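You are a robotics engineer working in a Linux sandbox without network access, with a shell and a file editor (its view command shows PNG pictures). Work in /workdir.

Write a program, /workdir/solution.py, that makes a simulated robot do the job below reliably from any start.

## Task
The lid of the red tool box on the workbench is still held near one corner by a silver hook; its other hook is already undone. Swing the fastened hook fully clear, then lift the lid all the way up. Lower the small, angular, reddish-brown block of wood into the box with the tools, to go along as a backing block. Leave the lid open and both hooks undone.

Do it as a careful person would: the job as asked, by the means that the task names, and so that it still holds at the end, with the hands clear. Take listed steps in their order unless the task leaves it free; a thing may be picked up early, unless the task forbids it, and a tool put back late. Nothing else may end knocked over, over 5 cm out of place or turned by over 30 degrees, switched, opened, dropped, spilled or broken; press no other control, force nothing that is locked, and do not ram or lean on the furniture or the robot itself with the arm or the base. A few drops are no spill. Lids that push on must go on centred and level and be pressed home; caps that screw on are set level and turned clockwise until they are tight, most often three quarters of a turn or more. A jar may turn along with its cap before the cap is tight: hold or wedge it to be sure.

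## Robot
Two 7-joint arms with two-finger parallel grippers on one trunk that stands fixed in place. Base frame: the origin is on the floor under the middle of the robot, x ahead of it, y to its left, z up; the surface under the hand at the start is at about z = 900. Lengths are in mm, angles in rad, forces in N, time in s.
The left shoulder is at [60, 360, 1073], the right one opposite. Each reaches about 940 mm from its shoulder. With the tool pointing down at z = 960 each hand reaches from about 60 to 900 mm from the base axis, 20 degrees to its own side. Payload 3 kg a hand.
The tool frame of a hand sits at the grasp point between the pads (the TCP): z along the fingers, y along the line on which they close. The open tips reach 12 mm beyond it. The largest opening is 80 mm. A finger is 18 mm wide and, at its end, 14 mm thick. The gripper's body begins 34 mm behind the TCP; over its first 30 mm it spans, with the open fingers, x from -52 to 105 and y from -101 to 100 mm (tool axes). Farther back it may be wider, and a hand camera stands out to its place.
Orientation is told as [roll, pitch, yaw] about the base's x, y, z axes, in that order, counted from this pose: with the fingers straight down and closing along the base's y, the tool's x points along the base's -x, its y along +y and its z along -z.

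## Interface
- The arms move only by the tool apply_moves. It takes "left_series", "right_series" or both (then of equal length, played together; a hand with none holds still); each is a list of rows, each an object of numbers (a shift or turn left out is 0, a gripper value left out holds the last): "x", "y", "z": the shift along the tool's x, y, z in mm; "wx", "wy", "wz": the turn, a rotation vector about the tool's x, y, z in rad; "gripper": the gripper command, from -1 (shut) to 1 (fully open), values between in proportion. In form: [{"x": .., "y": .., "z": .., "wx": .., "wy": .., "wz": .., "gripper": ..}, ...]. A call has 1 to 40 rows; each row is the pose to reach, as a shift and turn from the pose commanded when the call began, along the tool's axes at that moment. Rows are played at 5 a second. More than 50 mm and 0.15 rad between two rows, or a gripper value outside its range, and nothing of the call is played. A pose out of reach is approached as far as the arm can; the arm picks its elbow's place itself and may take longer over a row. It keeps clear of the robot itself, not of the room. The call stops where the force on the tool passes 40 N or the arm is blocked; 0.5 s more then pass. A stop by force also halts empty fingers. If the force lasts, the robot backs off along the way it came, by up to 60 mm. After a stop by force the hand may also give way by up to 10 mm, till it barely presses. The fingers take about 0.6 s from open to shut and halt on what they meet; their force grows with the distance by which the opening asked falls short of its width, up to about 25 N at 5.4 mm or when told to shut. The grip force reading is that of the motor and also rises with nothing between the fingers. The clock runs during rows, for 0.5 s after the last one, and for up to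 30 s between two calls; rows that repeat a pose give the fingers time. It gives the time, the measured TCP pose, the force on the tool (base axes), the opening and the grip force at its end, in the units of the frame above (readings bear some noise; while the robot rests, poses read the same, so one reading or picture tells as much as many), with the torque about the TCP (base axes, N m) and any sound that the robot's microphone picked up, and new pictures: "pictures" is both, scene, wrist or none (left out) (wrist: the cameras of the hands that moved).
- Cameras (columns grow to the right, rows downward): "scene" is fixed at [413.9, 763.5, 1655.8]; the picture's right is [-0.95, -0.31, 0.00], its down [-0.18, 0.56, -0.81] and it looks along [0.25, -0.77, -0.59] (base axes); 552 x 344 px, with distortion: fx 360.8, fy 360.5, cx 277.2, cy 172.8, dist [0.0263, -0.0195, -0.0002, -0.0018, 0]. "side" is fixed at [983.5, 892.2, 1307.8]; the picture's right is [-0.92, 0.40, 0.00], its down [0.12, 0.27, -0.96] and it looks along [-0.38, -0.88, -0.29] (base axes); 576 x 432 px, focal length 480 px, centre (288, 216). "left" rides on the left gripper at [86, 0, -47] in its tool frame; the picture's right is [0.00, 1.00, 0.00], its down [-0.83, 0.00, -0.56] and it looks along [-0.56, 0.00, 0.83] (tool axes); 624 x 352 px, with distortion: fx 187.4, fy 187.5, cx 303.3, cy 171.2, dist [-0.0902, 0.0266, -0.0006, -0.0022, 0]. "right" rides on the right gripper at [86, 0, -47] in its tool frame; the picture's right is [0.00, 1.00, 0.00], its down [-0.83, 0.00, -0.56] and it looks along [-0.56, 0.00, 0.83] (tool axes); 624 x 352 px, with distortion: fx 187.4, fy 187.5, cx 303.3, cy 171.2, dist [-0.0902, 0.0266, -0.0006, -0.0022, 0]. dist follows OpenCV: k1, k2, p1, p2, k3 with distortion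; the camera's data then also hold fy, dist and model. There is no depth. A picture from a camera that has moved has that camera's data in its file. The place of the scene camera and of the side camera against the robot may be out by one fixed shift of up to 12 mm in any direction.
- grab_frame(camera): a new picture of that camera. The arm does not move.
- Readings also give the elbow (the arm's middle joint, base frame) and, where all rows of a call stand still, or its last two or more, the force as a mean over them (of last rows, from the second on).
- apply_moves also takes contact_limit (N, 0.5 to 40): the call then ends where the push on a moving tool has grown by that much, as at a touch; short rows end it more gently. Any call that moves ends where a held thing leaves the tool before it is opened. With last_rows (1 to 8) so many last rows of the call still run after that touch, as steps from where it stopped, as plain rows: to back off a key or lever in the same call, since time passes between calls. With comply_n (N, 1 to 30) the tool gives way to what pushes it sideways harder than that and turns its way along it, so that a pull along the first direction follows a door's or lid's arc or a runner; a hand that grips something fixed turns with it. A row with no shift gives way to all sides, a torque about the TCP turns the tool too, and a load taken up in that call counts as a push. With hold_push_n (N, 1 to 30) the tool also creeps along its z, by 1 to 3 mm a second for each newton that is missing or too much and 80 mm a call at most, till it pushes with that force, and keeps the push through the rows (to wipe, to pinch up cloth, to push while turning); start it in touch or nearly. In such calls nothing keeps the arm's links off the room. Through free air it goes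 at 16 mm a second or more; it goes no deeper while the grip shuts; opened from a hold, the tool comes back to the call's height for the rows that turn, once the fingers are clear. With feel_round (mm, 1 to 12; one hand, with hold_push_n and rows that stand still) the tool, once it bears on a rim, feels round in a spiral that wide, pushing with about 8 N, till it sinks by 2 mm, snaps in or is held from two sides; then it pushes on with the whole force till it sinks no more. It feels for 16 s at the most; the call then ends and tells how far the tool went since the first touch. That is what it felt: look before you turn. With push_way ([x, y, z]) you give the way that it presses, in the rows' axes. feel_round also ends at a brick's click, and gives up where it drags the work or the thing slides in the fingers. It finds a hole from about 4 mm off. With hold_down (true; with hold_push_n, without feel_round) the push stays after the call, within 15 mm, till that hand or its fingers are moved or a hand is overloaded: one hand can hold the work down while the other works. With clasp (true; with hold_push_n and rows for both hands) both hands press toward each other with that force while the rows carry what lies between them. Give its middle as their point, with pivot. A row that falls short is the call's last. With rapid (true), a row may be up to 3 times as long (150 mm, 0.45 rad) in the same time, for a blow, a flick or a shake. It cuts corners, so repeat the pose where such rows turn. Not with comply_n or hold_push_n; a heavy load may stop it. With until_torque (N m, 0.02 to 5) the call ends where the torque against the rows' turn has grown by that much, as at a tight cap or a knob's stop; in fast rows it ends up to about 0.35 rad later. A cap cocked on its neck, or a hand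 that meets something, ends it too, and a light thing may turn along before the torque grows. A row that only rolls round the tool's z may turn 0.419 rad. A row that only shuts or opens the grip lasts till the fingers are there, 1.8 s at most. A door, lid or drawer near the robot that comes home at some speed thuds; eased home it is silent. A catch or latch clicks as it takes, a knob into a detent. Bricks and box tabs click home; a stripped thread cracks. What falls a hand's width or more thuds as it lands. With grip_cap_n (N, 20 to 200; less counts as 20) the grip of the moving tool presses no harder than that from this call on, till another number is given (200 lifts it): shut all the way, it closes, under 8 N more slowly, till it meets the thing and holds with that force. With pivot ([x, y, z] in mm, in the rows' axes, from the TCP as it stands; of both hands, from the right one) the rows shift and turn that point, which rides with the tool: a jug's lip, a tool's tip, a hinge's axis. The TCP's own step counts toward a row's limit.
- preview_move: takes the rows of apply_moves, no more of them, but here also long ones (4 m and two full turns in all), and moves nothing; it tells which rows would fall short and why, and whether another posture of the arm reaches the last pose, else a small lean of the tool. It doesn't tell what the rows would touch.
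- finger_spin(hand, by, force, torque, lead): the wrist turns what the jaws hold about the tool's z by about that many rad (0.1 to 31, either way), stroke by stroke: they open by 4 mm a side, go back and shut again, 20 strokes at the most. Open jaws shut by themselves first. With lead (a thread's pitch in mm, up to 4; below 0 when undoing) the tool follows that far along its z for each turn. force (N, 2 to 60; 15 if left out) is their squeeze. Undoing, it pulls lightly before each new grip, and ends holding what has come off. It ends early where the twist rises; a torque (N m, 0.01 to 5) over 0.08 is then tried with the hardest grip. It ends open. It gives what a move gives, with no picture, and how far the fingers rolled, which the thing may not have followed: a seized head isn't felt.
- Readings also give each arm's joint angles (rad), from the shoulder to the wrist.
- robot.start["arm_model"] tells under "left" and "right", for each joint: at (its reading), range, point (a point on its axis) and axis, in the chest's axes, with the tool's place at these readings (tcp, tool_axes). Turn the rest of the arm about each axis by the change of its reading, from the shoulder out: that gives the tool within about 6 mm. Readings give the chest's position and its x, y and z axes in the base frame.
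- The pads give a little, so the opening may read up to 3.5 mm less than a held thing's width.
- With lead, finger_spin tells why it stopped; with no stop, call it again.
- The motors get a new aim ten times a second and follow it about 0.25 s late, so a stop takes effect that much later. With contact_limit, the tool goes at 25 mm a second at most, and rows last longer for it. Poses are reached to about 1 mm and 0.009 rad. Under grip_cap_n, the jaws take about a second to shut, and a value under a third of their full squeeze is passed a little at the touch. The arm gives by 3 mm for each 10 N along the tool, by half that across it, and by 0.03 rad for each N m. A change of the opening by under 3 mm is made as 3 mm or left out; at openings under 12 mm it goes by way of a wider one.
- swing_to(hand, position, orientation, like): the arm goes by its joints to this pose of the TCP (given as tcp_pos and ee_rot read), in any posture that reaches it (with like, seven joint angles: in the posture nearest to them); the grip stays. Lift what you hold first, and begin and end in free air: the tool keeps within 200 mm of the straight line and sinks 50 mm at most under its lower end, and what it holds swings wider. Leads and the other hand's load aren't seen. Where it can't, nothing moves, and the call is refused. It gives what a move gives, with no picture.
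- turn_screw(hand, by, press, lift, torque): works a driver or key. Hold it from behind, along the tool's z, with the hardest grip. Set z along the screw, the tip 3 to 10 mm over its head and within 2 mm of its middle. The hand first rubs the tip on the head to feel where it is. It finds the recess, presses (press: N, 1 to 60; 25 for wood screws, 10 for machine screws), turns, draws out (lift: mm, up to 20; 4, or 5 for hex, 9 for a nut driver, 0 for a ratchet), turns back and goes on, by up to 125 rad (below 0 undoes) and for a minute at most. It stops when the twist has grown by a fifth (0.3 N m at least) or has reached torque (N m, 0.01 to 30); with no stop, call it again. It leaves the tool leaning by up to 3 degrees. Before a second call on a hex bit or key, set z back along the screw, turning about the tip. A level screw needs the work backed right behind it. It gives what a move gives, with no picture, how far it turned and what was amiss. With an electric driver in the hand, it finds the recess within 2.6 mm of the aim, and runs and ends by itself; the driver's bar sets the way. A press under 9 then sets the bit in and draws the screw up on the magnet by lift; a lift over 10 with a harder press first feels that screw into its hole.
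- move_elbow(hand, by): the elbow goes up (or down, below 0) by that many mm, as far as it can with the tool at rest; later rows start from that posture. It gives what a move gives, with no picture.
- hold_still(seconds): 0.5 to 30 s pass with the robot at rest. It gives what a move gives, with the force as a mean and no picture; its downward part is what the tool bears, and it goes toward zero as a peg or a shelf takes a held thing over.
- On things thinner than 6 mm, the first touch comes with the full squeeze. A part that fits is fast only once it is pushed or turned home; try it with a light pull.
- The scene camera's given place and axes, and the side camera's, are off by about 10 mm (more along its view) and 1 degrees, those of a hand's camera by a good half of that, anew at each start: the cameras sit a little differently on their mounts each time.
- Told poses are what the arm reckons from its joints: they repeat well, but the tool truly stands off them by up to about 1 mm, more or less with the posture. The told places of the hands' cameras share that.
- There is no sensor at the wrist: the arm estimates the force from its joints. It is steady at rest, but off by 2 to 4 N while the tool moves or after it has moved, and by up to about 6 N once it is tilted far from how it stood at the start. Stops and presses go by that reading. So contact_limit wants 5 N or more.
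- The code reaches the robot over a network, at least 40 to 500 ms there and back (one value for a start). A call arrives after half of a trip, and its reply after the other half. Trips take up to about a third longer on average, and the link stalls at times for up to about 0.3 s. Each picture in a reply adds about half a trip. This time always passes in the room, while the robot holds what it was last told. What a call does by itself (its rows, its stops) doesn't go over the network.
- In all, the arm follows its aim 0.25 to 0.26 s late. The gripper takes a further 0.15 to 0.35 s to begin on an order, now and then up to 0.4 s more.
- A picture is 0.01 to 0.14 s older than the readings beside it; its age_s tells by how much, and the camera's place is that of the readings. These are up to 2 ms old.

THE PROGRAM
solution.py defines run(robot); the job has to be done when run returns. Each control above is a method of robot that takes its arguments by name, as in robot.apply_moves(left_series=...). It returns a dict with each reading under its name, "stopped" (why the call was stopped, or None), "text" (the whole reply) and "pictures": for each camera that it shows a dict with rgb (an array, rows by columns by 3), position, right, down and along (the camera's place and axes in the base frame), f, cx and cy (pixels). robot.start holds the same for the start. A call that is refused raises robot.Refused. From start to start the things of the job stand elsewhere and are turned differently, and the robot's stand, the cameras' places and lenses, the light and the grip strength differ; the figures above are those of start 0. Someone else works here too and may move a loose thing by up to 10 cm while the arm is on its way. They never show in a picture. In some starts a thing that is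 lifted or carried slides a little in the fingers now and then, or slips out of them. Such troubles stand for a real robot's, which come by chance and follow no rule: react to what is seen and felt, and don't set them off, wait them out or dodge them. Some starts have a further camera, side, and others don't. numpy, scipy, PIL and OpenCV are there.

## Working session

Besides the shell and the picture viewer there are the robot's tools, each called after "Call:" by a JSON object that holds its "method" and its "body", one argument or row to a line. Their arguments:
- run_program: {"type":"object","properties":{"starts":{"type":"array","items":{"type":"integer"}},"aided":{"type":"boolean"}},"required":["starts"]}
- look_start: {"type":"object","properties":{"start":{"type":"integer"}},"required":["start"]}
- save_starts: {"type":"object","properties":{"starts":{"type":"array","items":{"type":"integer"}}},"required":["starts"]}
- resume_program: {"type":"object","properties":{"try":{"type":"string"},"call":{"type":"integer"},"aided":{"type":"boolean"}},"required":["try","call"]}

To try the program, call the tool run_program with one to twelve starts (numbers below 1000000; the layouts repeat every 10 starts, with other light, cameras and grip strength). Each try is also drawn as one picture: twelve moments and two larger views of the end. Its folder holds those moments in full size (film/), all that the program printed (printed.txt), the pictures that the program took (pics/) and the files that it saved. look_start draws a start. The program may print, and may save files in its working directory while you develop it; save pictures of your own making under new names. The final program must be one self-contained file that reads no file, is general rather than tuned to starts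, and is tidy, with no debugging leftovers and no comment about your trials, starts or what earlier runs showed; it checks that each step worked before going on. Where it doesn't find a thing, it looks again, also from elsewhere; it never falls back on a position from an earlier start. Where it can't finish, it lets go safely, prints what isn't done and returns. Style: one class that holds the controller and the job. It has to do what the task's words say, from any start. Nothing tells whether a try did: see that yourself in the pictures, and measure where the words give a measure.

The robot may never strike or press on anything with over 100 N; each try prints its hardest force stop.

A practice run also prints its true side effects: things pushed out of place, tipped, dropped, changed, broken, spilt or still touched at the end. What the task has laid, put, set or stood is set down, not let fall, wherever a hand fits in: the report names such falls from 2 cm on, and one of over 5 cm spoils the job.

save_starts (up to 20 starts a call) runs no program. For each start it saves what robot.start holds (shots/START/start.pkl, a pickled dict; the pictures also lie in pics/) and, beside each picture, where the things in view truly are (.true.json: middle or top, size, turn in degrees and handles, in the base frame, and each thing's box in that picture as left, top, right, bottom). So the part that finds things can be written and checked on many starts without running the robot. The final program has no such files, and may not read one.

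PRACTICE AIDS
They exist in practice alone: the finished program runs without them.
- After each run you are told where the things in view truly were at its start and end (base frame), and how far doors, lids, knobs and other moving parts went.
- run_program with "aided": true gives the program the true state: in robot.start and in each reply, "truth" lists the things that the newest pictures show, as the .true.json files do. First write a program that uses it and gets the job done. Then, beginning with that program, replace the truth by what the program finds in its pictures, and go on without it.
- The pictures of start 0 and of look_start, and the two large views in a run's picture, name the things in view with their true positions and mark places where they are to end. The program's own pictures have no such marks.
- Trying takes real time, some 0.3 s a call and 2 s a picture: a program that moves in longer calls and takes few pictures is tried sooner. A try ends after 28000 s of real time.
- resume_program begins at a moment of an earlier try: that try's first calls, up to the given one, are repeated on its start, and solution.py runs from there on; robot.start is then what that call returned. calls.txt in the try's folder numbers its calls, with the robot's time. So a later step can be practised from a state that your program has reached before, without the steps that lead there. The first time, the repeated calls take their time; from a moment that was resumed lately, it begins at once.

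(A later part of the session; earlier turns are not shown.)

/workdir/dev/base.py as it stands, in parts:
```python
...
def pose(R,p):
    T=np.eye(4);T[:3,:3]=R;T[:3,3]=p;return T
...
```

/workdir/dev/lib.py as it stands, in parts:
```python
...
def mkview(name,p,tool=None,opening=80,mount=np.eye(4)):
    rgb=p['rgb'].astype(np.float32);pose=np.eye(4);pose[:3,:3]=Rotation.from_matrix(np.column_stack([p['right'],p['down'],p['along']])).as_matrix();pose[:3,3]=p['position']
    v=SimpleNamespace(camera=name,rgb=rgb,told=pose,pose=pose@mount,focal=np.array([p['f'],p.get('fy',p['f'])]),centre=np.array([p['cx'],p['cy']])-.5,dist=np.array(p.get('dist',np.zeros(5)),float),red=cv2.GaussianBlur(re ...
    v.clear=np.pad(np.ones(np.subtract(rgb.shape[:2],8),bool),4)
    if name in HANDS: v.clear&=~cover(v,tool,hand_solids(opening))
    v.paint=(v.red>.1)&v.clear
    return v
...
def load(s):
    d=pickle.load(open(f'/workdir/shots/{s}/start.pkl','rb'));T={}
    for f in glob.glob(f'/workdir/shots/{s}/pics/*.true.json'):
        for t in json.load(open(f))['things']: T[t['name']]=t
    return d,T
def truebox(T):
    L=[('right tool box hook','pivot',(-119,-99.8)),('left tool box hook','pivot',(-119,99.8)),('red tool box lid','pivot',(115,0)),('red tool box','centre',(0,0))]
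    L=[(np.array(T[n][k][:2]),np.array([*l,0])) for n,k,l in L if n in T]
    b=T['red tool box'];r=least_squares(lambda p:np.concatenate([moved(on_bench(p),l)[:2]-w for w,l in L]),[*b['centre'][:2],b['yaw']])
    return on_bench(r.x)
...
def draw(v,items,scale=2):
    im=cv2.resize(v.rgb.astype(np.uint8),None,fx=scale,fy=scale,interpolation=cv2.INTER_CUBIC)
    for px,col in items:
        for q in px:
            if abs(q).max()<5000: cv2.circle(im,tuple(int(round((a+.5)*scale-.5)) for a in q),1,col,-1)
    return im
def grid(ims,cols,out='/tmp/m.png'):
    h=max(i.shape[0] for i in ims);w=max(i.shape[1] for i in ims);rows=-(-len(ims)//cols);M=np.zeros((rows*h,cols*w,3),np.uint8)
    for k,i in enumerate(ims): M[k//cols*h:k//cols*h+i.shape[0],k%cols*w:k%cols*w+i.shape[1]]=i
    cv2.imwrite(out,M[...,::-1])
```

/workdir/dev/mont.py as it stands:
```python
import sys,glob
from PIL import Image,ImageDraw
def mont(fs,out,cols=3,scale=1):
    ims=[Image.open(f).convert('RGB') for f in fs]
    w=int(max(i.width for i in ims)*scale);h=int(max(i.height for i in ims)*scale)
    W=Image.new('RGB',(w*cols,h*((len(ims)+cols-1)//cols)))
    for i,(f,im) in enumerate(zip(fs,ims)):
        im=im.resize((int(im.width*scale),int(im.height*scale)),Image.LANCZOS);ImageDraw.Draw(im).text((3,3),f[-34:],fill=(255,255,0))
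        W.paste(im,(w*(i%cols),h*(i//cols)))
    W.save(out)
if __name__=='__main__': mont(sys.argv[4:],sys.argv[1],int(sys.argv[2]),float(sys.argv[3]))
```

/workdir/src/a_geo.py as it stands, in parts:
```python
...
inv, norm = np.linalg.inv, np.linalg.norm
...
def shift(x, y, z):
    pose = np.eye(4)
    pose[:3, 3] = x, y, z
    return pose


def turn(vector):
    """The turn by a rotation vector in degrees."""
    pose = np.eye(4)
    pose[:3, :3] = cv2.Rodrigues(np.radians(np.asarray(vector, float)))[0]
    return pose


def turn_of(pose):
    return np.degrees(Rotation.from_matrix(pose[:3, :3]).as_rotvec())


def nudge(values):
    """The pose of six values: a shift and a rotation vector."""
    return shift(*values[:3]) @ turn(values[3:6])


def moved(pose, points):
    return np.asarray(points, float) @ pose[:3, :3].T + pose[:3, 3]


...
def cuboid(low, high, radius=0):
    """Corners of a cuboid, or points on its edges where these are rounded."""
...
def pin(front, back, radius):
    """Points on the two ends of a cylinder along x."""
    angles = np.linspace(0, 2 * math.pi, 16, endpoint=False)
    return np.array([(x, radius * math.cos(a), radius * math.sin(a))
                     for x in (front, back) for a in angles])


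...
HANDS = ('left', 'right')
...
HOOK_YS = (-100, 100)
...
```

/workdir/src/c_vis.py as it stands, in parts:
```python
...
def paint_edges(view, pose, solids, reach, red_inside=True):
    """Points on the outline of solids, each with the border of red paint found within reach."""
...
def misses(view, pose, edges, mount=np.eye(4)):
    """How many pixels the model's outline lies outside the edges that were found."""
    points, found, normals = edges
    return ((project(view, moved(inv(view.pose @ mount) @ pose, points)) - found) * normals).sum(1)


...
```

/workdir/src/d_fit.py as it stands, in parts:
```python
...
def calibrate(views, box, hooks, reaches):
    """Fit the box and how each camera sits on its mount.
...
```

Call:
{"method": "run_program", "body": {
  "starts": [0,1],
  "aided": true
}}

```text
start 0: the program ran to its end; ended at 80 s after 44 calls; force stops 0; side effects: tool box lid was not taken as far as it goes; picture: runs/007_start0/film.png
truly, at the start (base frame, mm): right tool box hook middle [501.0, -145.0, 1007.0], turned to 0.0 degrees (shut 0.0, open 80.0); red tool box lid middle [659.0, -159.0, 1049.0], turned to -0.0 degrees (shut 0.0, open 105.0); mahogany offcut middle [882.0, 373.0, 933.0], turned -180.0 degrees; red tool box middle [659.0, -160.0, 957.0], turned -47.0 degrees; left tool box hook middle [637.0, -17.0, 988.0], turned to 80.0 degrees (shut 0.0, open 80.0)
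truly, at the end (base frame, mm): right tool box hook middle [492.0, -155.0, 988.0], turned to 80.0 degrees (shut 0.0, open 80.0); red tool box lid middle [659.0, -160.0, 1049.0], turned to -0.0 degrees (shut 0.0, open 105.0); mahogany offcut middle [882.0, 373.0, 933.0], turned -180.0 degrees; red tool box middle [659.0, -160.0, 957.0], turned -46.0 degrees
truly, parts that move: right tool box hook turns from 0 (shut) to 80 (open) degrees: 0 at the start, 0 to 80 on the way, 80 at the end; red tool box lid turns from 0 (shut) to 105 (open) degrees: -0 at the start, -0 to -0 on the way, -0 at the end; left tool box hook turns from 0 (shut) to 80 (open) degrees: 80 at the start, 80 to 80 on the way, 80 at the end; blue bar clamp handle turns from 0 (shut) to 360 (open) degrees: -0 at the start, -0 to -0 on the way, -0 at the end; blue bar clamp pad slides from 0 (shut) to 25 (open) mm: -0 at the start, -0 to -0 on the way, -0 at the end; blue bar clamp jaw slides from 0 (shut) to 420 (open) mm: 0 at the start, 0 to 0 on the way, 0 at the end; grey bar clamp handle turns from 0 (shut) to 360 (open) degrees: 0 at the start, 0 to 0 on the way, 0 at the end; grey bar clamp pad slides from 0 (shut) to 25 (open) mm: 0 at the start, 0 to 0 on the way, 0 at the end
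 line, as far along as 
 [22] 42.5 right n=2 p[ 454.3 -128.1 1001.3] F[-0.1  0.9  3.8] op 0.0 q[-0.6 -0.6  1.4  2.5 -0.4  0.7  1.8]
 [24] 43.9 right n=3 p[ 484.9 -101.5 1012.1] F[-0.3  1.1  2.4] op 0.0 q[-0.8 -0.7  1.5  2.4 -0.3  0.8  1.8]
> follow_box
< follow_box (0.1s) box err [ 2.4 -1.   1.   0.   0.  -0.5] -> True
 [26] 51.1 right n=31 p[ 480.7 -151.1 1000. ] F[-0.1  2.1  4.1] op 0.0 q[-0.7 -0.7  1.4  2.5 -0.3  0.7  1.7] stopped in row 31 (right hand): the force on the tool changed by as much as was asked; the commanded pose now lies on the row's line, as far along as 
 [27] 52.1 right n=2 p[ 456.7 -126.8  999.9] F[0.5 1.3 3.9] op 0.0 q[-0.7 -0.7  1.4  2.5 -0.3  0.7  1.8]
 [29] 53.5 right n=3 p[ 486.1  -99.  1011.4] F[-1.5  2.7  4.1] op 0.0 q[-0.8 -0.7  1.5  2.4 -0.3  0.8  1.8]
> follow_box
< follow_box (0.1s) box err [ 4.2 -2.3  1.   0.   0.  -0.5] -> True
 [31] 57.8 right n=32 p[ 505.  -129.8 1013.5] F[-2.6  1.1  4.1] op 0.0 q[-0.8 -0.7  1.5  2.4 -0.3  0.7  1.7] stopped in row 17 (right hand): the force on the tool changed by as much as was asked; the commanded pose now lies on the row's line, as far along as 
 [32] 58.8 right n=2 p[ 481.  -105.  1013.6] F[-0.8  1.3  4.8] op 0.0 q[-0.8 -0.7  1.5  2.4 -0.3  0.8  1.7]
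 [34] 60.0 right n=2 p[ 485.8 -100.5 1011.5] F[-1.4  0.5  3.9] op 0.0 q[-0.8 -0.7  1.5  2.4 -0.3  0.8  1.7]
> follow_box
< follow_box (0.1s) box err [ 5.1 -2.9  1.   0.   0.  -0.3] -> True
 [36] 63.8 right n=32 p[ 508.6 -126.8 1012. ] F[-1.8  3.   1.9] op 0.0 q[-0.9 -0.7  1.5  2.4 -0.3  0.7  1.7] stopped in row 14 (right hand): the force on the tool changed by as much as was asked; the commanded pose now lies on the row's line, as far along as 
 [37] 64.8 right n=2 p[ 486.7 -104.2 1011.9] F[0.2 0.8 2.6] op 0.0 q[-0.8 -0.7  1.5  2.4 -0.3  0.8  1.7]
 [39] 66.1 right n=2 p[ 486.1 -101.9 1012. ] F[-1.6  0.9  3.6] op 0.0 q[-0.8 -0.7  1.5  2.4 -0.3  0.8  1.7]
> follow_box
< follow_box (0.1s) box err [ 4.4 -2.6  1.   0.   0.  -0.4] -> True
 [41] 73.2 right n=31 p[ 479.6 -153.  1000. ] F[-0.7  1.6  3.6] op 0.0 q[-0.7 -0.7  1.4  2.5 -0.3  0.7  1.7] stopped in row 31 (right hand): the force on the tool changed by as much as was asked; the commanded pose now lies on the row's line, as far along as 
 [42] 74.3 right n=2 p[ 455.8 -129.3  999.8] F[ 1.1 -0.2  0.5] op 0.0 q[-0.7 -0.7  1.4  2.5 -0.3  0.7  1.8]
Not done: a hook did not swing clear
 [44] 79.5 right n=22 p[ 330.8 -359.2 1333.3] F[ 0.7 -0.7  1.3] op 0.0 q[ 0.1 -0.8 -0.1  2.1 -0.   1.9  0.1]

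start 1: the program ran to its end; ended at 81 s after 44 calls; force stops 0; side effects: tool box lid was not taken as far as it goes; picture: runs/007_start1/film.png
truly, at the start (base frame, mm): right tool box hook middle [455.0, -81.0, 1007.0], turned to 0.0 degrees (shut 0.0, open 80.0); red tool box lid middle [612.0, -65.0, 1049.0], turned to -0.0 degrees (shut 0.0, open 105.0); mahogany offcut middle [834.0, 302.0, 933.0], turned -115.0 degrees; red tool box middle [612.0, -65.0, 957.0], turned -36.0 degrees; left tool box hook middle [564.0, 71.0, 988.0], turned to 80.0 degrees (shut 0.0, open 80.0)
truly, at the end (base frame, mm): right tool box hook middle [448.0, -91.0, 988.0], turned to 80.0 degrees (shut 0.0, open 80.0); red tool box lid middle [612.0, -65.0, 1049.0], turned to -0.0 degrees (shut 0.0, open 105.0); mahogany offcut middle [834.0, 302.0, 933.0], turned -115.0 degrees; red tool box middle [613.0, -65.0, 957.0], turned -36.0 degrees
truly, parts that move: right tool box hook turns from 0 (shut) to 80 (open) degrees: 0 at the start, 0 to 80 on the way, 80 at the end; red tool box lid turns from 0 (shut) to 105 (open) degrees: -0 at the start, -0 to -0 on the way, -0 at the end; left tool box hook turns from 0 (shut) to 80 (open) degrees: 80 at the start, 80 to 80 on the way, 80 at the end; blue bar clamp pad slides from 0 (shut) to 25 (open) mm: -0 at the start, -0 to -0 on the way, -0 at the end; blue bar clamp handle turns from 0 (shut) to 360 (open) degrees: -0 at the start, -0 to -0 on the way, -0 at the end; blue bar clamp jaw slides from 0 (shut) to 420 (open) mm: 0 at the start, 0 to 0 on the way, 0 at the end; grey bar clamp handle turns from 0 (shut) to 360 (open) degrees: 0 at the start, 0 to 0 on the way, 0 at the end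; grey bar clamp pad slides from 0 (shut) to 25 (open) mm: 0 at the start, 0 to 0 on the way, 0 at the end
on the row's line, as far along as 
 [22] 42.8 right n=2 p[405.2 -72.3 998.8] F[0.2 0.5 1.5] op 0.0 q[-0.4 -0.7  1.4  2.6 -0.3  0.7  1.8]
 [24] 44.3 right n=3 p[ 428.2  -39.6 1013. ] F[ 0.2 -1.5  0.6] op 0.0 q[-0.6 -0.6  1.5  2.4 -0.3  0.8  1.8]
> follow_box
< follow_box (0.1s) box err [ 0.5 -0.5  2.4  0.   0.  -0.1] -> True
 [26] 51.7 right n=31 p[435.  -89.2 999.3] F[-2.6  1.7  1.3] op 0.0 q[-0.5 -0.7  1.4  2.6 -0.4  0.6  1.7] stopped in row 31 (right hand): the force on the tool changed by as much as was asked; the commanded pose now lies on the row's line, as far along as 
 [27] 52.8 right n=2 p[406.8 -69.7 999.3] F[ 0.5 -0.7 -0.5] op 0.0 q[-0.4 -0.7  1.4  2.6 -0.3  0.7  1.8]
 [29] 54.3 right n=3 p[ 428.4  -38.  1013.3] F[ 1.4  0.5 -0.9] op 0.0 q[-0.6 -0.7  1.5  2.4 -0.3  0.8  1.8]
> follow_box
< follow_box (0.1s) box err [ 0.2 -0.2  2.4  0.   0.   0. ] -> True
 [31] 58.3 right n=32 p[ 458.6  -59.8 1012.9] F[-1.2  0.4  1.6] op 0.0 q[-0.6 -0.6  1.5  2.4 -0.4  0.7  1.7] stopped in row 15 (right hand): the force on the tool changed by as much as was asked; the commanded pose now lies on the row's line, as far along as 
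 [32] 59.4 right n=2 p[ 430.2  -40.1 1012.9] F[ 1.4 -0.9 -0.9] op 0.0 q[-0.6 -0.7  1.5  2.4 -0.3  0.7  1.8]
 [34] 60.7 right n=2 p[ 428.7  -37.6 1012.9] F[ 1.2 -1.6 -0.4] op 0.0 q[-0.6 -0.7  1.5  2.4 -0.3  0.7  1.8]
> follow_box
< follow_box (0.1s) box err [ 0.7 -0.7  2.4  0.   0.  -0.1] -> True
 [36] 67.9 right n=32 p[ 435.7  -91.1 1001.4] F[ 0.6 -0.1  1.9] op 0.0 q[-0.5 -0.7  1.4  2.6 -0.4  0.6  1.7] stopped in row 31 (right hand): the force on the tool changed by as much as was asked; the commanded pose now lies on the row's line, as far along as 
 [37] 69.0 right n=2 p[ 407.   -70.6 1001.1] F[-0.4  0.8  0.3] op 0.0 q[-0.4 -0.7  1.4  2.6 -0.3  0.7  1.7]
 [39] 70.5 right n=3 p[ 429.   -38.3 1013.6] F[-0.3 -1.8  0.2] op 0.0 q[-0.6 -0.7  1.5  2.4 -0.3  0.8  1.7]
> follow_box
< follow_box (0.1s) box err [ 0.7 -0.5  2.4  0.   0.   0. ] -> True
 [41] 74.5 right n=32 p[ 458.7  -60.4 1012.8] F[-0.3  0.9  0.5] op 0.0 q[-0.6 -0.7  1.5  2.4 -0.3  0.7  1.7] stopped in row 15 (right hand): the force on the tool changed by as much as was asked; the commanded pose now lies on the row's line, as far along as 
 [42] 75.6 right n=2 p[ 429.9  -40.8 1012.7] F[1.2 0.9 0. ] op 0.0 q[-0.6 -0.7  1.5  2.4 -0.3  0.7  1.7]
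Not done: a hook did not swing clear
 [44] 80.7 right n=21 p[ 331.8 -360.1 1333.6] F[1.2 1.2 0.9] op 0.0 q[ 0.2 -0.8 -0.1  2.1 -0.1  1.8  0.1]
```

```bash
cd /workdir; head -32 runs/007_start0/printed.txt | cut -c1-330; grep "< survey" runs/007_start1/printed.txt; ls runs/007_start0/pics/*.png | head -20; python3 dev/mont.py /tmp/m.png 3 1 $(ls runs/007_start0/pics/*.png | sed -n 5,16p)
```

```text
> survey
> find_box
< find_box (3.2s) box err [-5.5  4.6  0.   0.   0.  -0.5]
 [1] 5.3 right n=7 p[ 329.5 -360.1 1333.3] F[-1.4  0.7  1.4] op 80.0 q[ 0.1 -0.8 -0.   2.1 -0.   1.8  0. ]
 [2] 8.9 left n=15 p[ 590.7   34.3 1324.9] F[-0.5  1.2  0.2] op 80.0 q[ 0.4  0.3  0.2  1.   0.   1.8 -1.1]
 [4] 11.8 left n=10 p[ 539.9   72.3 1199.3] F[ 1.7 -1.   1.2] op 80.0 q[ 0.3 -0.3  0.1  2.2  0.6  0.8 -0.9]
 [6] 14.9 left n=11 p[ 502.1 -103.9 1312.2] F[ 0.9 -0.4  1.7] op 80.0 q[ 0.4  0.3  0.5  1.2 -0.2  1.6  0.6]
 [8] 19.2 left n=17 p[ 331.1  359.7 1331.6] F[-1.2  0.2 -0.6] op 80.0 q[ 0.1 -0.8 -0.1  2.1 -0.   1.8  0.1]
 [11] 22.4 right n=10 p[ 563.  -202.4 1336.2] F[-0.4 -0.9  0.9] op 80.0 q[ 0.2 -0.   0.1  1.4 -0.   1.8 -0.2]
 [13] 24.8 right n=8 p[ 488.8 -131.7 1274.4] F[0.3 0.5 1.8] op 80.0 q[ 0.2 -0.4  0.3  2.  -0.   1.3  0.6]
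 [15] 27.2 right n=7 p[ 559.7  -45.5 1288.6] F[0.4 1.2 2.2] op 80.0 q[ 0.2  0.1  0.4  1.4 -0.2  1.6  1.5]
 [17] 29.4 right n=7 p[ 471.5  -11.6 1160.1] F[1.  1.4 2. ] op 80.0 q[ 0.3 -0.1  0.6  2.  -0.7  1.3  1.8]
< survey (6.1s) box err [ 0.1 -0.9  1.   0.   0.  -0. ] hooks {-100: np.int64(0), 100: np.int64(80)} {'left': array([-5.7,  5.2,  0.2,  0.7, -0.4,  0.1]), 'right': array([-4.1,  5.1,  3.2,  0.3, -0.2,  0.4]), 'scene': array([ -1.2,   2.4, -14.9,  -1.3,   0.2,  -0.2]), 'side': array([-9.2,  6.9, -2. ,  0.6,  0.2, -0. ])}
> undo_hook
 [19] 34.4 right n=6 p[ 484.   -98.1 1012. ] F[-0.4  1.8  2.6] op 0.0 q[-0.8 -0.3  1.5  2.4 -0.8  1.   2.1]
> follow_box
< follow_box (0.1s) box err [ 1.8 -1.   1.   0.   0.   0.3] -> True
 [21] 41.5 right n=32 p[ 479.  -153.3 1001.4] F[-1.4  1.1  4. ] op 0.0 q[-0.7 -0.6  1.4  2.5 -0.4  0.7  1.8] stopped in row 31 (right hand): the force on the tool changed by as much as was asked; the commanded pose now lies on the row's line, as far along as 
 [22] 42.5 right n=2 p[ 454.3 -128.1 1001.3] F[-0.1  0.9  3.8] op 0.0 q[-0.6 -0.6  1.4  2.5 -0.4  0.7  1.8]
 [24] 43.9 right n=3 p[ 484.9 -101.5 1012.1] F[-0.3  1.1  2.4] op 0.0 q[-0.8 -0.7  1.5  2.4 -0.3  0.8  1.8]
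> follow_box
< follow_box (0.1s) box err [ 2.4 -1.   1.   0.   0.  -0.5] -> True
 [26] 51.1 right n=31 p[ 480.7 -151.1 1000. ] F[-0.1  2.1  4.1] op 0.0 q[-0.7 -0.7  1.4  2.5 -0.3  0.7  1.7] stopped in row 31 (right hand): the force on the tool changed by as much as was asked; the commanded pose now lies on the row's line, as far along as 
 [27] 52.1 right n=2 p[ 456.7 -126.8  999.9] F[0.5 1.3 3.9] op 0.0 q[-0.7 -0.7  1.4  2.5 -0.3  0.7  1.8]
 [29] 53.5 right n=3 p[ 486.1  -99.  1011.4] F[-1.5  2.7  4.1] op 0.0 q[-0.8 -0.7  1.5  2.4 -0.3  0.8  1.8]
> follow_box
< follow_box (0.1s) box err [ 4.2 -2.3  1.   0.   0.  -0.5] -> True
 [31] 57.8 right n=32 p[ 505.  -129.8 1013.5] F[-2.6  1.1  4.1] op 0.0 q[-0.8 -0.7  1.5  2.4 -0.3  0.7  1.7] stopped in row 17 (right hand): the force on the tool changed by as much as was asked; the commanded pose now lies on the row's line, as far along as 
 [32] 58.8 right n=2 p[ 481.  -105.  1013.6] F[-0.8  1.3  4.8] op 0.0 q[-0.8 -0.7  1.5  2.4 -0.3  0.8  1.7]
 [34] 60.0 right n=2 p[ 485.8 -100.5 1011.5] F[-1.4  0.5  3.9] op 0.0 q[-0.8 -0.7  1.5  2.4 -0.3  0.8  1.7]
> follow_box
< follow_box (0.1s) box err [ 5.1 -2.9  1.   0.   0.  -0.3] -> True
< survey (5.9s) box err [ 1.6 -0.6  2.4  0.   0.   0.1] hooks {-100: np.int64(0), 100: np.int64(78)} {'left': array([-6.4,  6. , -5.6,  1.3, -0.1, -0.1]), 'right': array([-3.2,  3.3, 10.5, -0.2,  0.4, -0.1]), 'scene': array([ 2.4,  0.8, -7.9, -0.4,  0.8, -0.1]), 'side': array([-1.2, -1.2, -0.7,  0.4, -0.2, -0.3])}
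runs/007_start0/pics/000_left.png
runs/007_start0/pics/000_right.png
runs/007_start0/pics/000_scene.png
runs/007_start0/pics/000_side.png
runs/007_start0/pics/004_left.png
runs/007_start0/pics/007_left.png
runs/007_start0/pics/009_left.png
runs/007_start0/pics/012_scene.png
runs/007_start0/pics/013_side.png
runs/007_start0/pics/015_right.png
runs/007_start0/pics/018_right.png
runs/007_start0/pics/020_right.png
runs/007_start0/pics/022_right.png
runs/007_start0/pics/025_right.png
runs/007_start0/pics/029_right.png
runs/007_start0/pics/031_right.png
runs/007_start0/pics/035_right.png
runs/007_start0/pics/037_right.png
runs/007_start0/pics/041_right.png
runs/007_start0/pics/043_right.png
```

View /tmp/m.png

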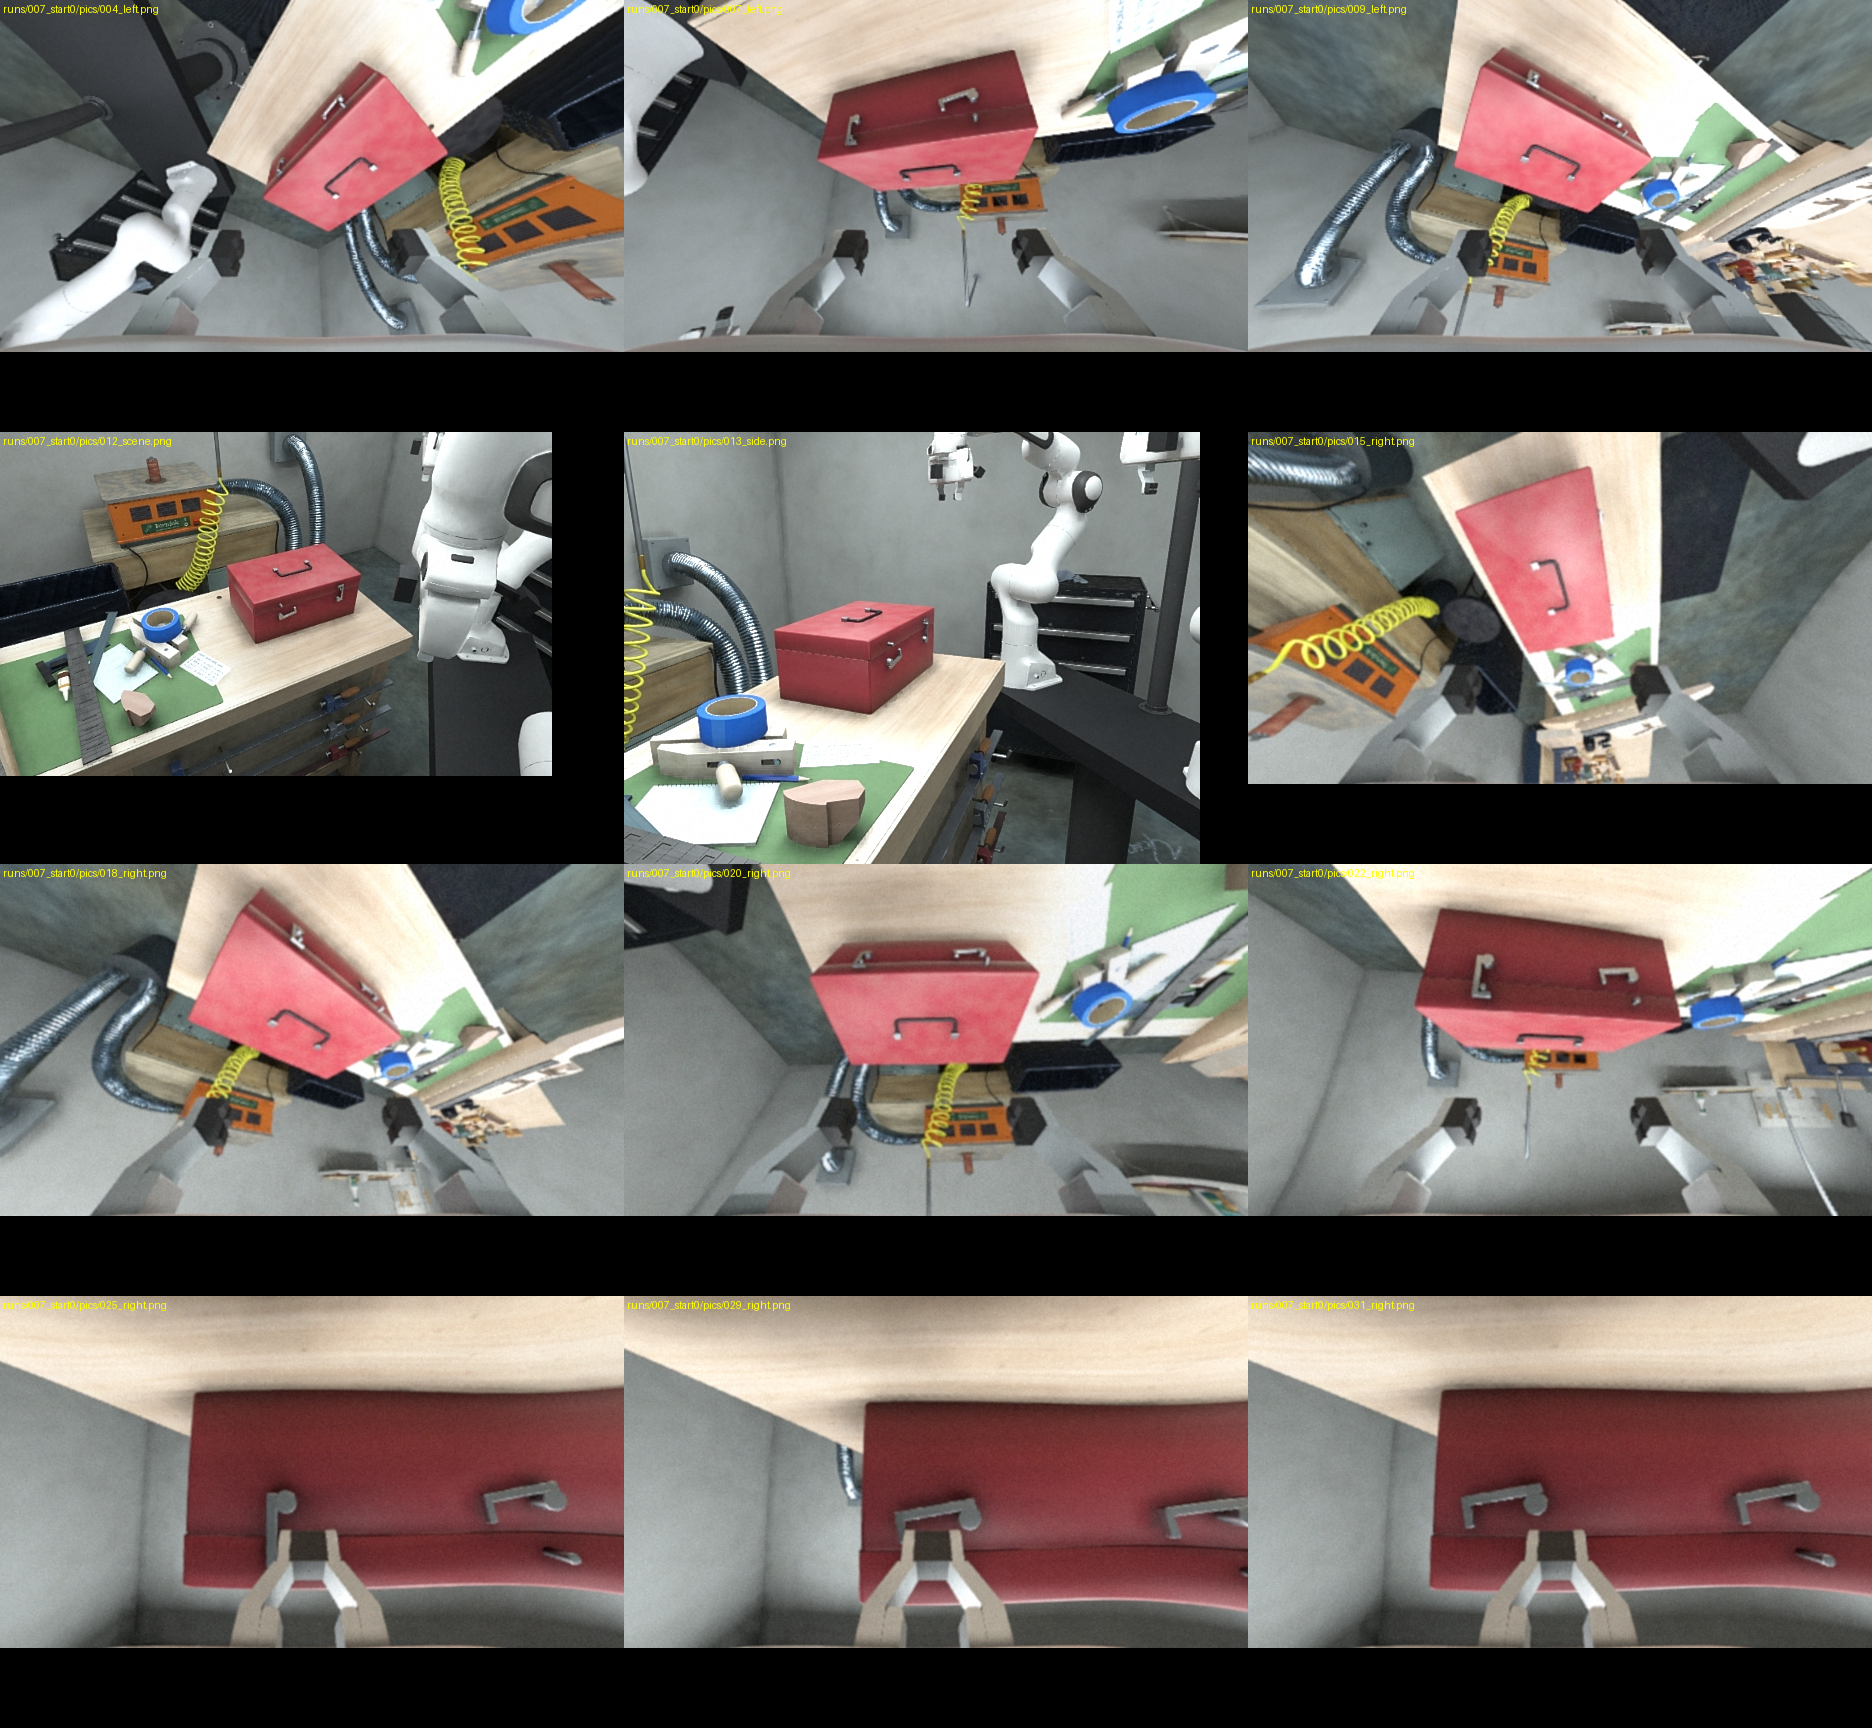

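```bash
cd /workdir/dev; cat > shape.py <<'E'
from lib import *
import lib
def rbox(hu,hv,z0,z1,rc,rb,rt):
    # rc: plan corner radius, rb/rt: bottom and top edge radius
    out=[]
    for su,sv in itertools.product((-1,1),repeat=2):
        for a in np.radians((0,45,90)):
            for z,ins in [(z0,rb),(z0+.293*rb,.293*rb),(z0+rb,0),(z1-rt,0),(z1-.293*rt,.293*rt),(z1,rt)]:
                r=rc-ins
                out.append((su*(hu-rc+(r*math.cos(a) if r>0 else r)),sv*(hv-rc+(r*math.sin(a) if r>0 else r)),z))
    return np.array(out)
G0=dict(bu=113,bv=180,brc=4,brb=3,z0=0,lu=114.5,lv=181.5,lz0=115,top=155.5,lrc=4,lrt=4,hubr=7.5,hubu=-122.3,pu0=-121,pu1=-117,s0=-13,s1=-6,sz0=-6,sz1=51,tz0=45,tv=9,hy=100,hz=90)
keys=list(G0)
def solids(g,hooks):
    S=[[rbox(g['bu'],g['bv'],g['z0'],116,g['brc'],g['brb'],.01),rbox(g['lu'],g['lv'],g['lz0'],g['top'],g['lrc'],.01,g['lrt'])]]
    H=[pin(g['hubu'],-113,g['hubr']),cuboid((g['pu0'],g['s0'],g['sz0']),(g['pu1'],g['s1'],g['sz1'])),cuboid((g['pu0'],g['s0'],g['tz0']),(g['pu1'],g['tv'],g['sz1']))]
    for y,a in hooks.items(): S.append([moved(shift(0,y*g['hy']/100,g['hz'])@turn(X*a),h) for h in H])
    return S
def bind(points,V):
    # each point as a mix of two vertices
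    out=[]
    A=V[:,None];D=V[None]-A;L=(D*D).sum(-1)+1e-9
    for p in points:
        t=(((p-A)*D).sum(-1)/L).clip(0,1);d=norm(A+D*t[...,None]-p,axis=-1)+1e-7*np.sqrt(L);i,j=np.unravel_index(d.argmin(),d.shape);out.append((i,j,t[i,j],d[i,j]))
    return np.array(out).reshape(-1,4)
sets=[]
for path in sys.argv[1:]:
    s=int(path.split('start')[1]);log=pickle.load(open(f'../runs/{path}/log.pkl','rb'));V=[]
    for l in log:
        if l['cam'] not in HANDS: continue
        T=l['truth']
        if 'red tool box' not in T or len([k for k in T if 'tool box' in k])<4: continue
        if not V: Bt=truebox(T);c0=T['right tool box hook']['pivot']
        if abs(T['red tool box lid']['now'])>.5 or T['right tool box hook']['pivot']!=c0 or len(V)>24: break
        v=mkview(l['cam'],l['pic'],l['T'][l['cam']] if 'T' in l else l['tool'],l['open'][l['cam']] if 'T' in l else l['opening']);v.hooks={-100:T['right tool box hook']['now'],100:80};V.append(v)
    B,m,q=calibrate(V,Bt,{},(24,12,6,3));sets.append((V,Bt,np.r_[np.zeros(4),np.concatenate([np.r_[m[h][:3,3],turn_of(m[h]),0,0,0,0] for h in HANDS])]));print(path,len(V))
ng=len(keys);x=np.r_[[G0[k] for k in keys],np.concatenate([s[2] for s in sets])];x0=np.r_[x[:ng],np.zeros(len(x)-ng)]
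INTR=float(os.environ.get('INTR',1e-3))
sig=np.r_[[.1 if k in('hy','hz') else 2 for k in keys],np.tile([.1,.1,.03,.03]+[5,5,5,.5,.5,.5,.2,INTR,INTR,INTR]*2,len(sets))]
def setup(x,k):
    y=x[ng+24*k:ng+24*k+24];V,Bt,_=sets[k]
    for v in V:
        c=y[4:14] if v.camera=='left' else y[14:];v.pose=v.told@nudge(c);v.bloom=c[6]
        if not hasattr(v,'f0'): v.f0=v.focal.copy();v.c0=v.centre.copy()
        v.focal=v.f0+c[7];v.centre=v.c0+c[8:10]
    return Bt@nudge([*y[:3],0,0,y[3]])
for it,reach in enumerate((4,3,2,2)):
    g=dict(zip(keys,x[:ng]));M=[]
    for k,(V,Bt,_) in enumerate(sets):
        B=setup(x,k)
        for v in V:
            S=solids(g,v.hooks);eye=moved(inv(B),v.pose[:3,3])
            for gi,grp in enumerate(S):
                if gi and not(eye[0]<-170 and norm(eye-(-120,HOOK_YS[gi-1],90))<220): continue
                for si,sol in enumerate(grp):
                    pts,f,n=paint_edges(v,B,grp,reach,gi==0);b=bind(pts,sol);ok=b[:,3]<.01
                    if ok.any(): M.append((k,v,gi,si,b[ok],f[ok],n[ok]))
    def res(x,parts=False):
        g=dict(zip(keys,x[:ng]));Bs=[setup(x,k) for k in range(len(sets))];r=[];cache={}
        for k,v,gi,si,b,f,n in M:
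            key=v.hooks[-100]
            if key not in cache: cache[key]=solids(g,v.hooks)
            sol=cache[key][gi][si];P=sol[b[:,0].astype(int)]*(1-b[:,2:3])+sol[b[:,1].astype(int)]*b[:,2:3]
            r.append(misses(v,Bs[k],(P,f,n))+(v.bloom if gi==0 else -v.bloom))
        return r if parts else np.r_[np.concatenate(r),(x-x0)/sig]
    r=least_squares(res,x,loss='soft_l1',f_scale=.4,max_nfev=8);x=r.x;print(it,len(r.fun),np.median(abs(r.fun)).round(3),np.mean(abs(r.fun)<1).round(3))
print({k:round(float(v),2) for k,v in zip(keys,x[:ng])});print(x[ng:].reshape(-1,24))
R=res(x,True);ims={}
for (k,v,gi,si,b,f,n),r in zip(M,R): ims.setdefault(id(v),[v,[]])[1].extend([(f,(0,255,0)),(f+n*r[:,None]*10,(255,255,0))])
ims=[draw(v,it,1) for v,it in ims.values()];grid(ims[2:26:2],3,'/tmp/m1.png');grid(ims[-15:],3,'/tmp/m2.png')
E
time python3 shape.py 003_start0 007_start0 007_start1; INTR=3 python3 shape.py 003_start0 007_start0 007_start1
```

```text
003_start0 25
007_start0 18
007_start1 18
0 10491 0.343 0.853
1 10477 0.309 0.864
2 10445 0.303 0.875
3 10426 0.297 0.881
{'bu': 112.43, 'bv': 179.77, 'brc': 6.3, 'brb': 3.48, 'z0': 0.8, 'lu': 113.38, 'lv': 181.01, 'lz0': 118.13, 'top': 155.56, 'lrc': 6.92, 'lrt': 2.83, 'hubr': 8.04, 'hubu': -122.38, 'pu0': -120.93, 'pu1': -120.94, 's0': -13.26, 's1': -5.4, 'sz0': -6.28, 'sz1': 51.06, 'tz0': 44.43, 'tv': 9.42, 'hy': 99.38, 'hz': 90.83}
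[[ 0.04 -0.76  0.   -0.01 -8.06  2.22 -2.49  0.02  0.    0.26  0.15 -0.    0.   -0.   -1.82  3.51  2.41 -0.04 -0.5   0.16  0.   -0.    0.   -0.  ]
 [-0.03 -0.46 -0.    0.03 -5.33  3.93 -0.26  0.41 -0.33 -0.01 -0.   -0.    0.    0.   -2.2   2.78  2.57 -0.15 -0.43  0.19  0.04 -0.   -0.    0.  ]
 [ 0.76 -0.06  0.   -0.01 -2.52  3.58 -7.73  1.04 -0.58 -0.01 -0.2  -0.   -0.    0.   -1.85  1.87 12.71 -0.16  0.32 -0.03  0.01 -0.    0.    0.  ]]
003_start0 25
007_start0 18
007_start1 18
0 10491 0.404 0.824
1 10477 0.303 0.866
2 10475 0.299 0.872
3 10470 0.299 0.876
{'bu': 112.44, 'bv': 179.68, 'brc': 6.2, 'brb': 3.47, 'z0': 0.75, 'lu': 113.4, 'lv': 181.07, 'lz0': 117.77, 'top': 155.1, 'lrc': 7.06, 'lrt': 2.57, 'hubr': 8.1, 'hubu': -122.51, 'pu0': -121.05, 'pu1': -120.07, 's0': -13.3, 's1': -5.36, 'sz0': -6.29, 'sz1': 51.06, 'tz0': 44.71, 'tv': 9.41, 'hy': 99.47, 'hz': 90.58}
[[ 0.05 -0.71 -0.    0.01 -7.74  1.88 -2.5   0.25  0.07  0.24  0.2   0.01  0.61 -0.92 -1.78  3.35  3.23  0.19 -0.43  0.17  0.19 -0.89  0.42 -0.81]
 [-0.26 -0.71 -0.   -0.05 -5.13  4.41  2.04  0.17 -0.28  0.06  0.12 -1.65  0.44  1.2  -2.75  2.51  2.64 -0.29 -0.58  0.17  0.14 -0.39 -0.98  0.45]
 [ 1.03 -0.07  0.01  0.   -3.62  3.79 -6.47  0.97 -0.6  -0.   -0.05 -0.96 -0.67  0.31 -1.71  1.62 13.76 -0.28  0.38 -0.03  0.15 -0.85  0.58  0.34]]
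real	2m33.278s
user	2m42.430s
sys	0m0.711s
```

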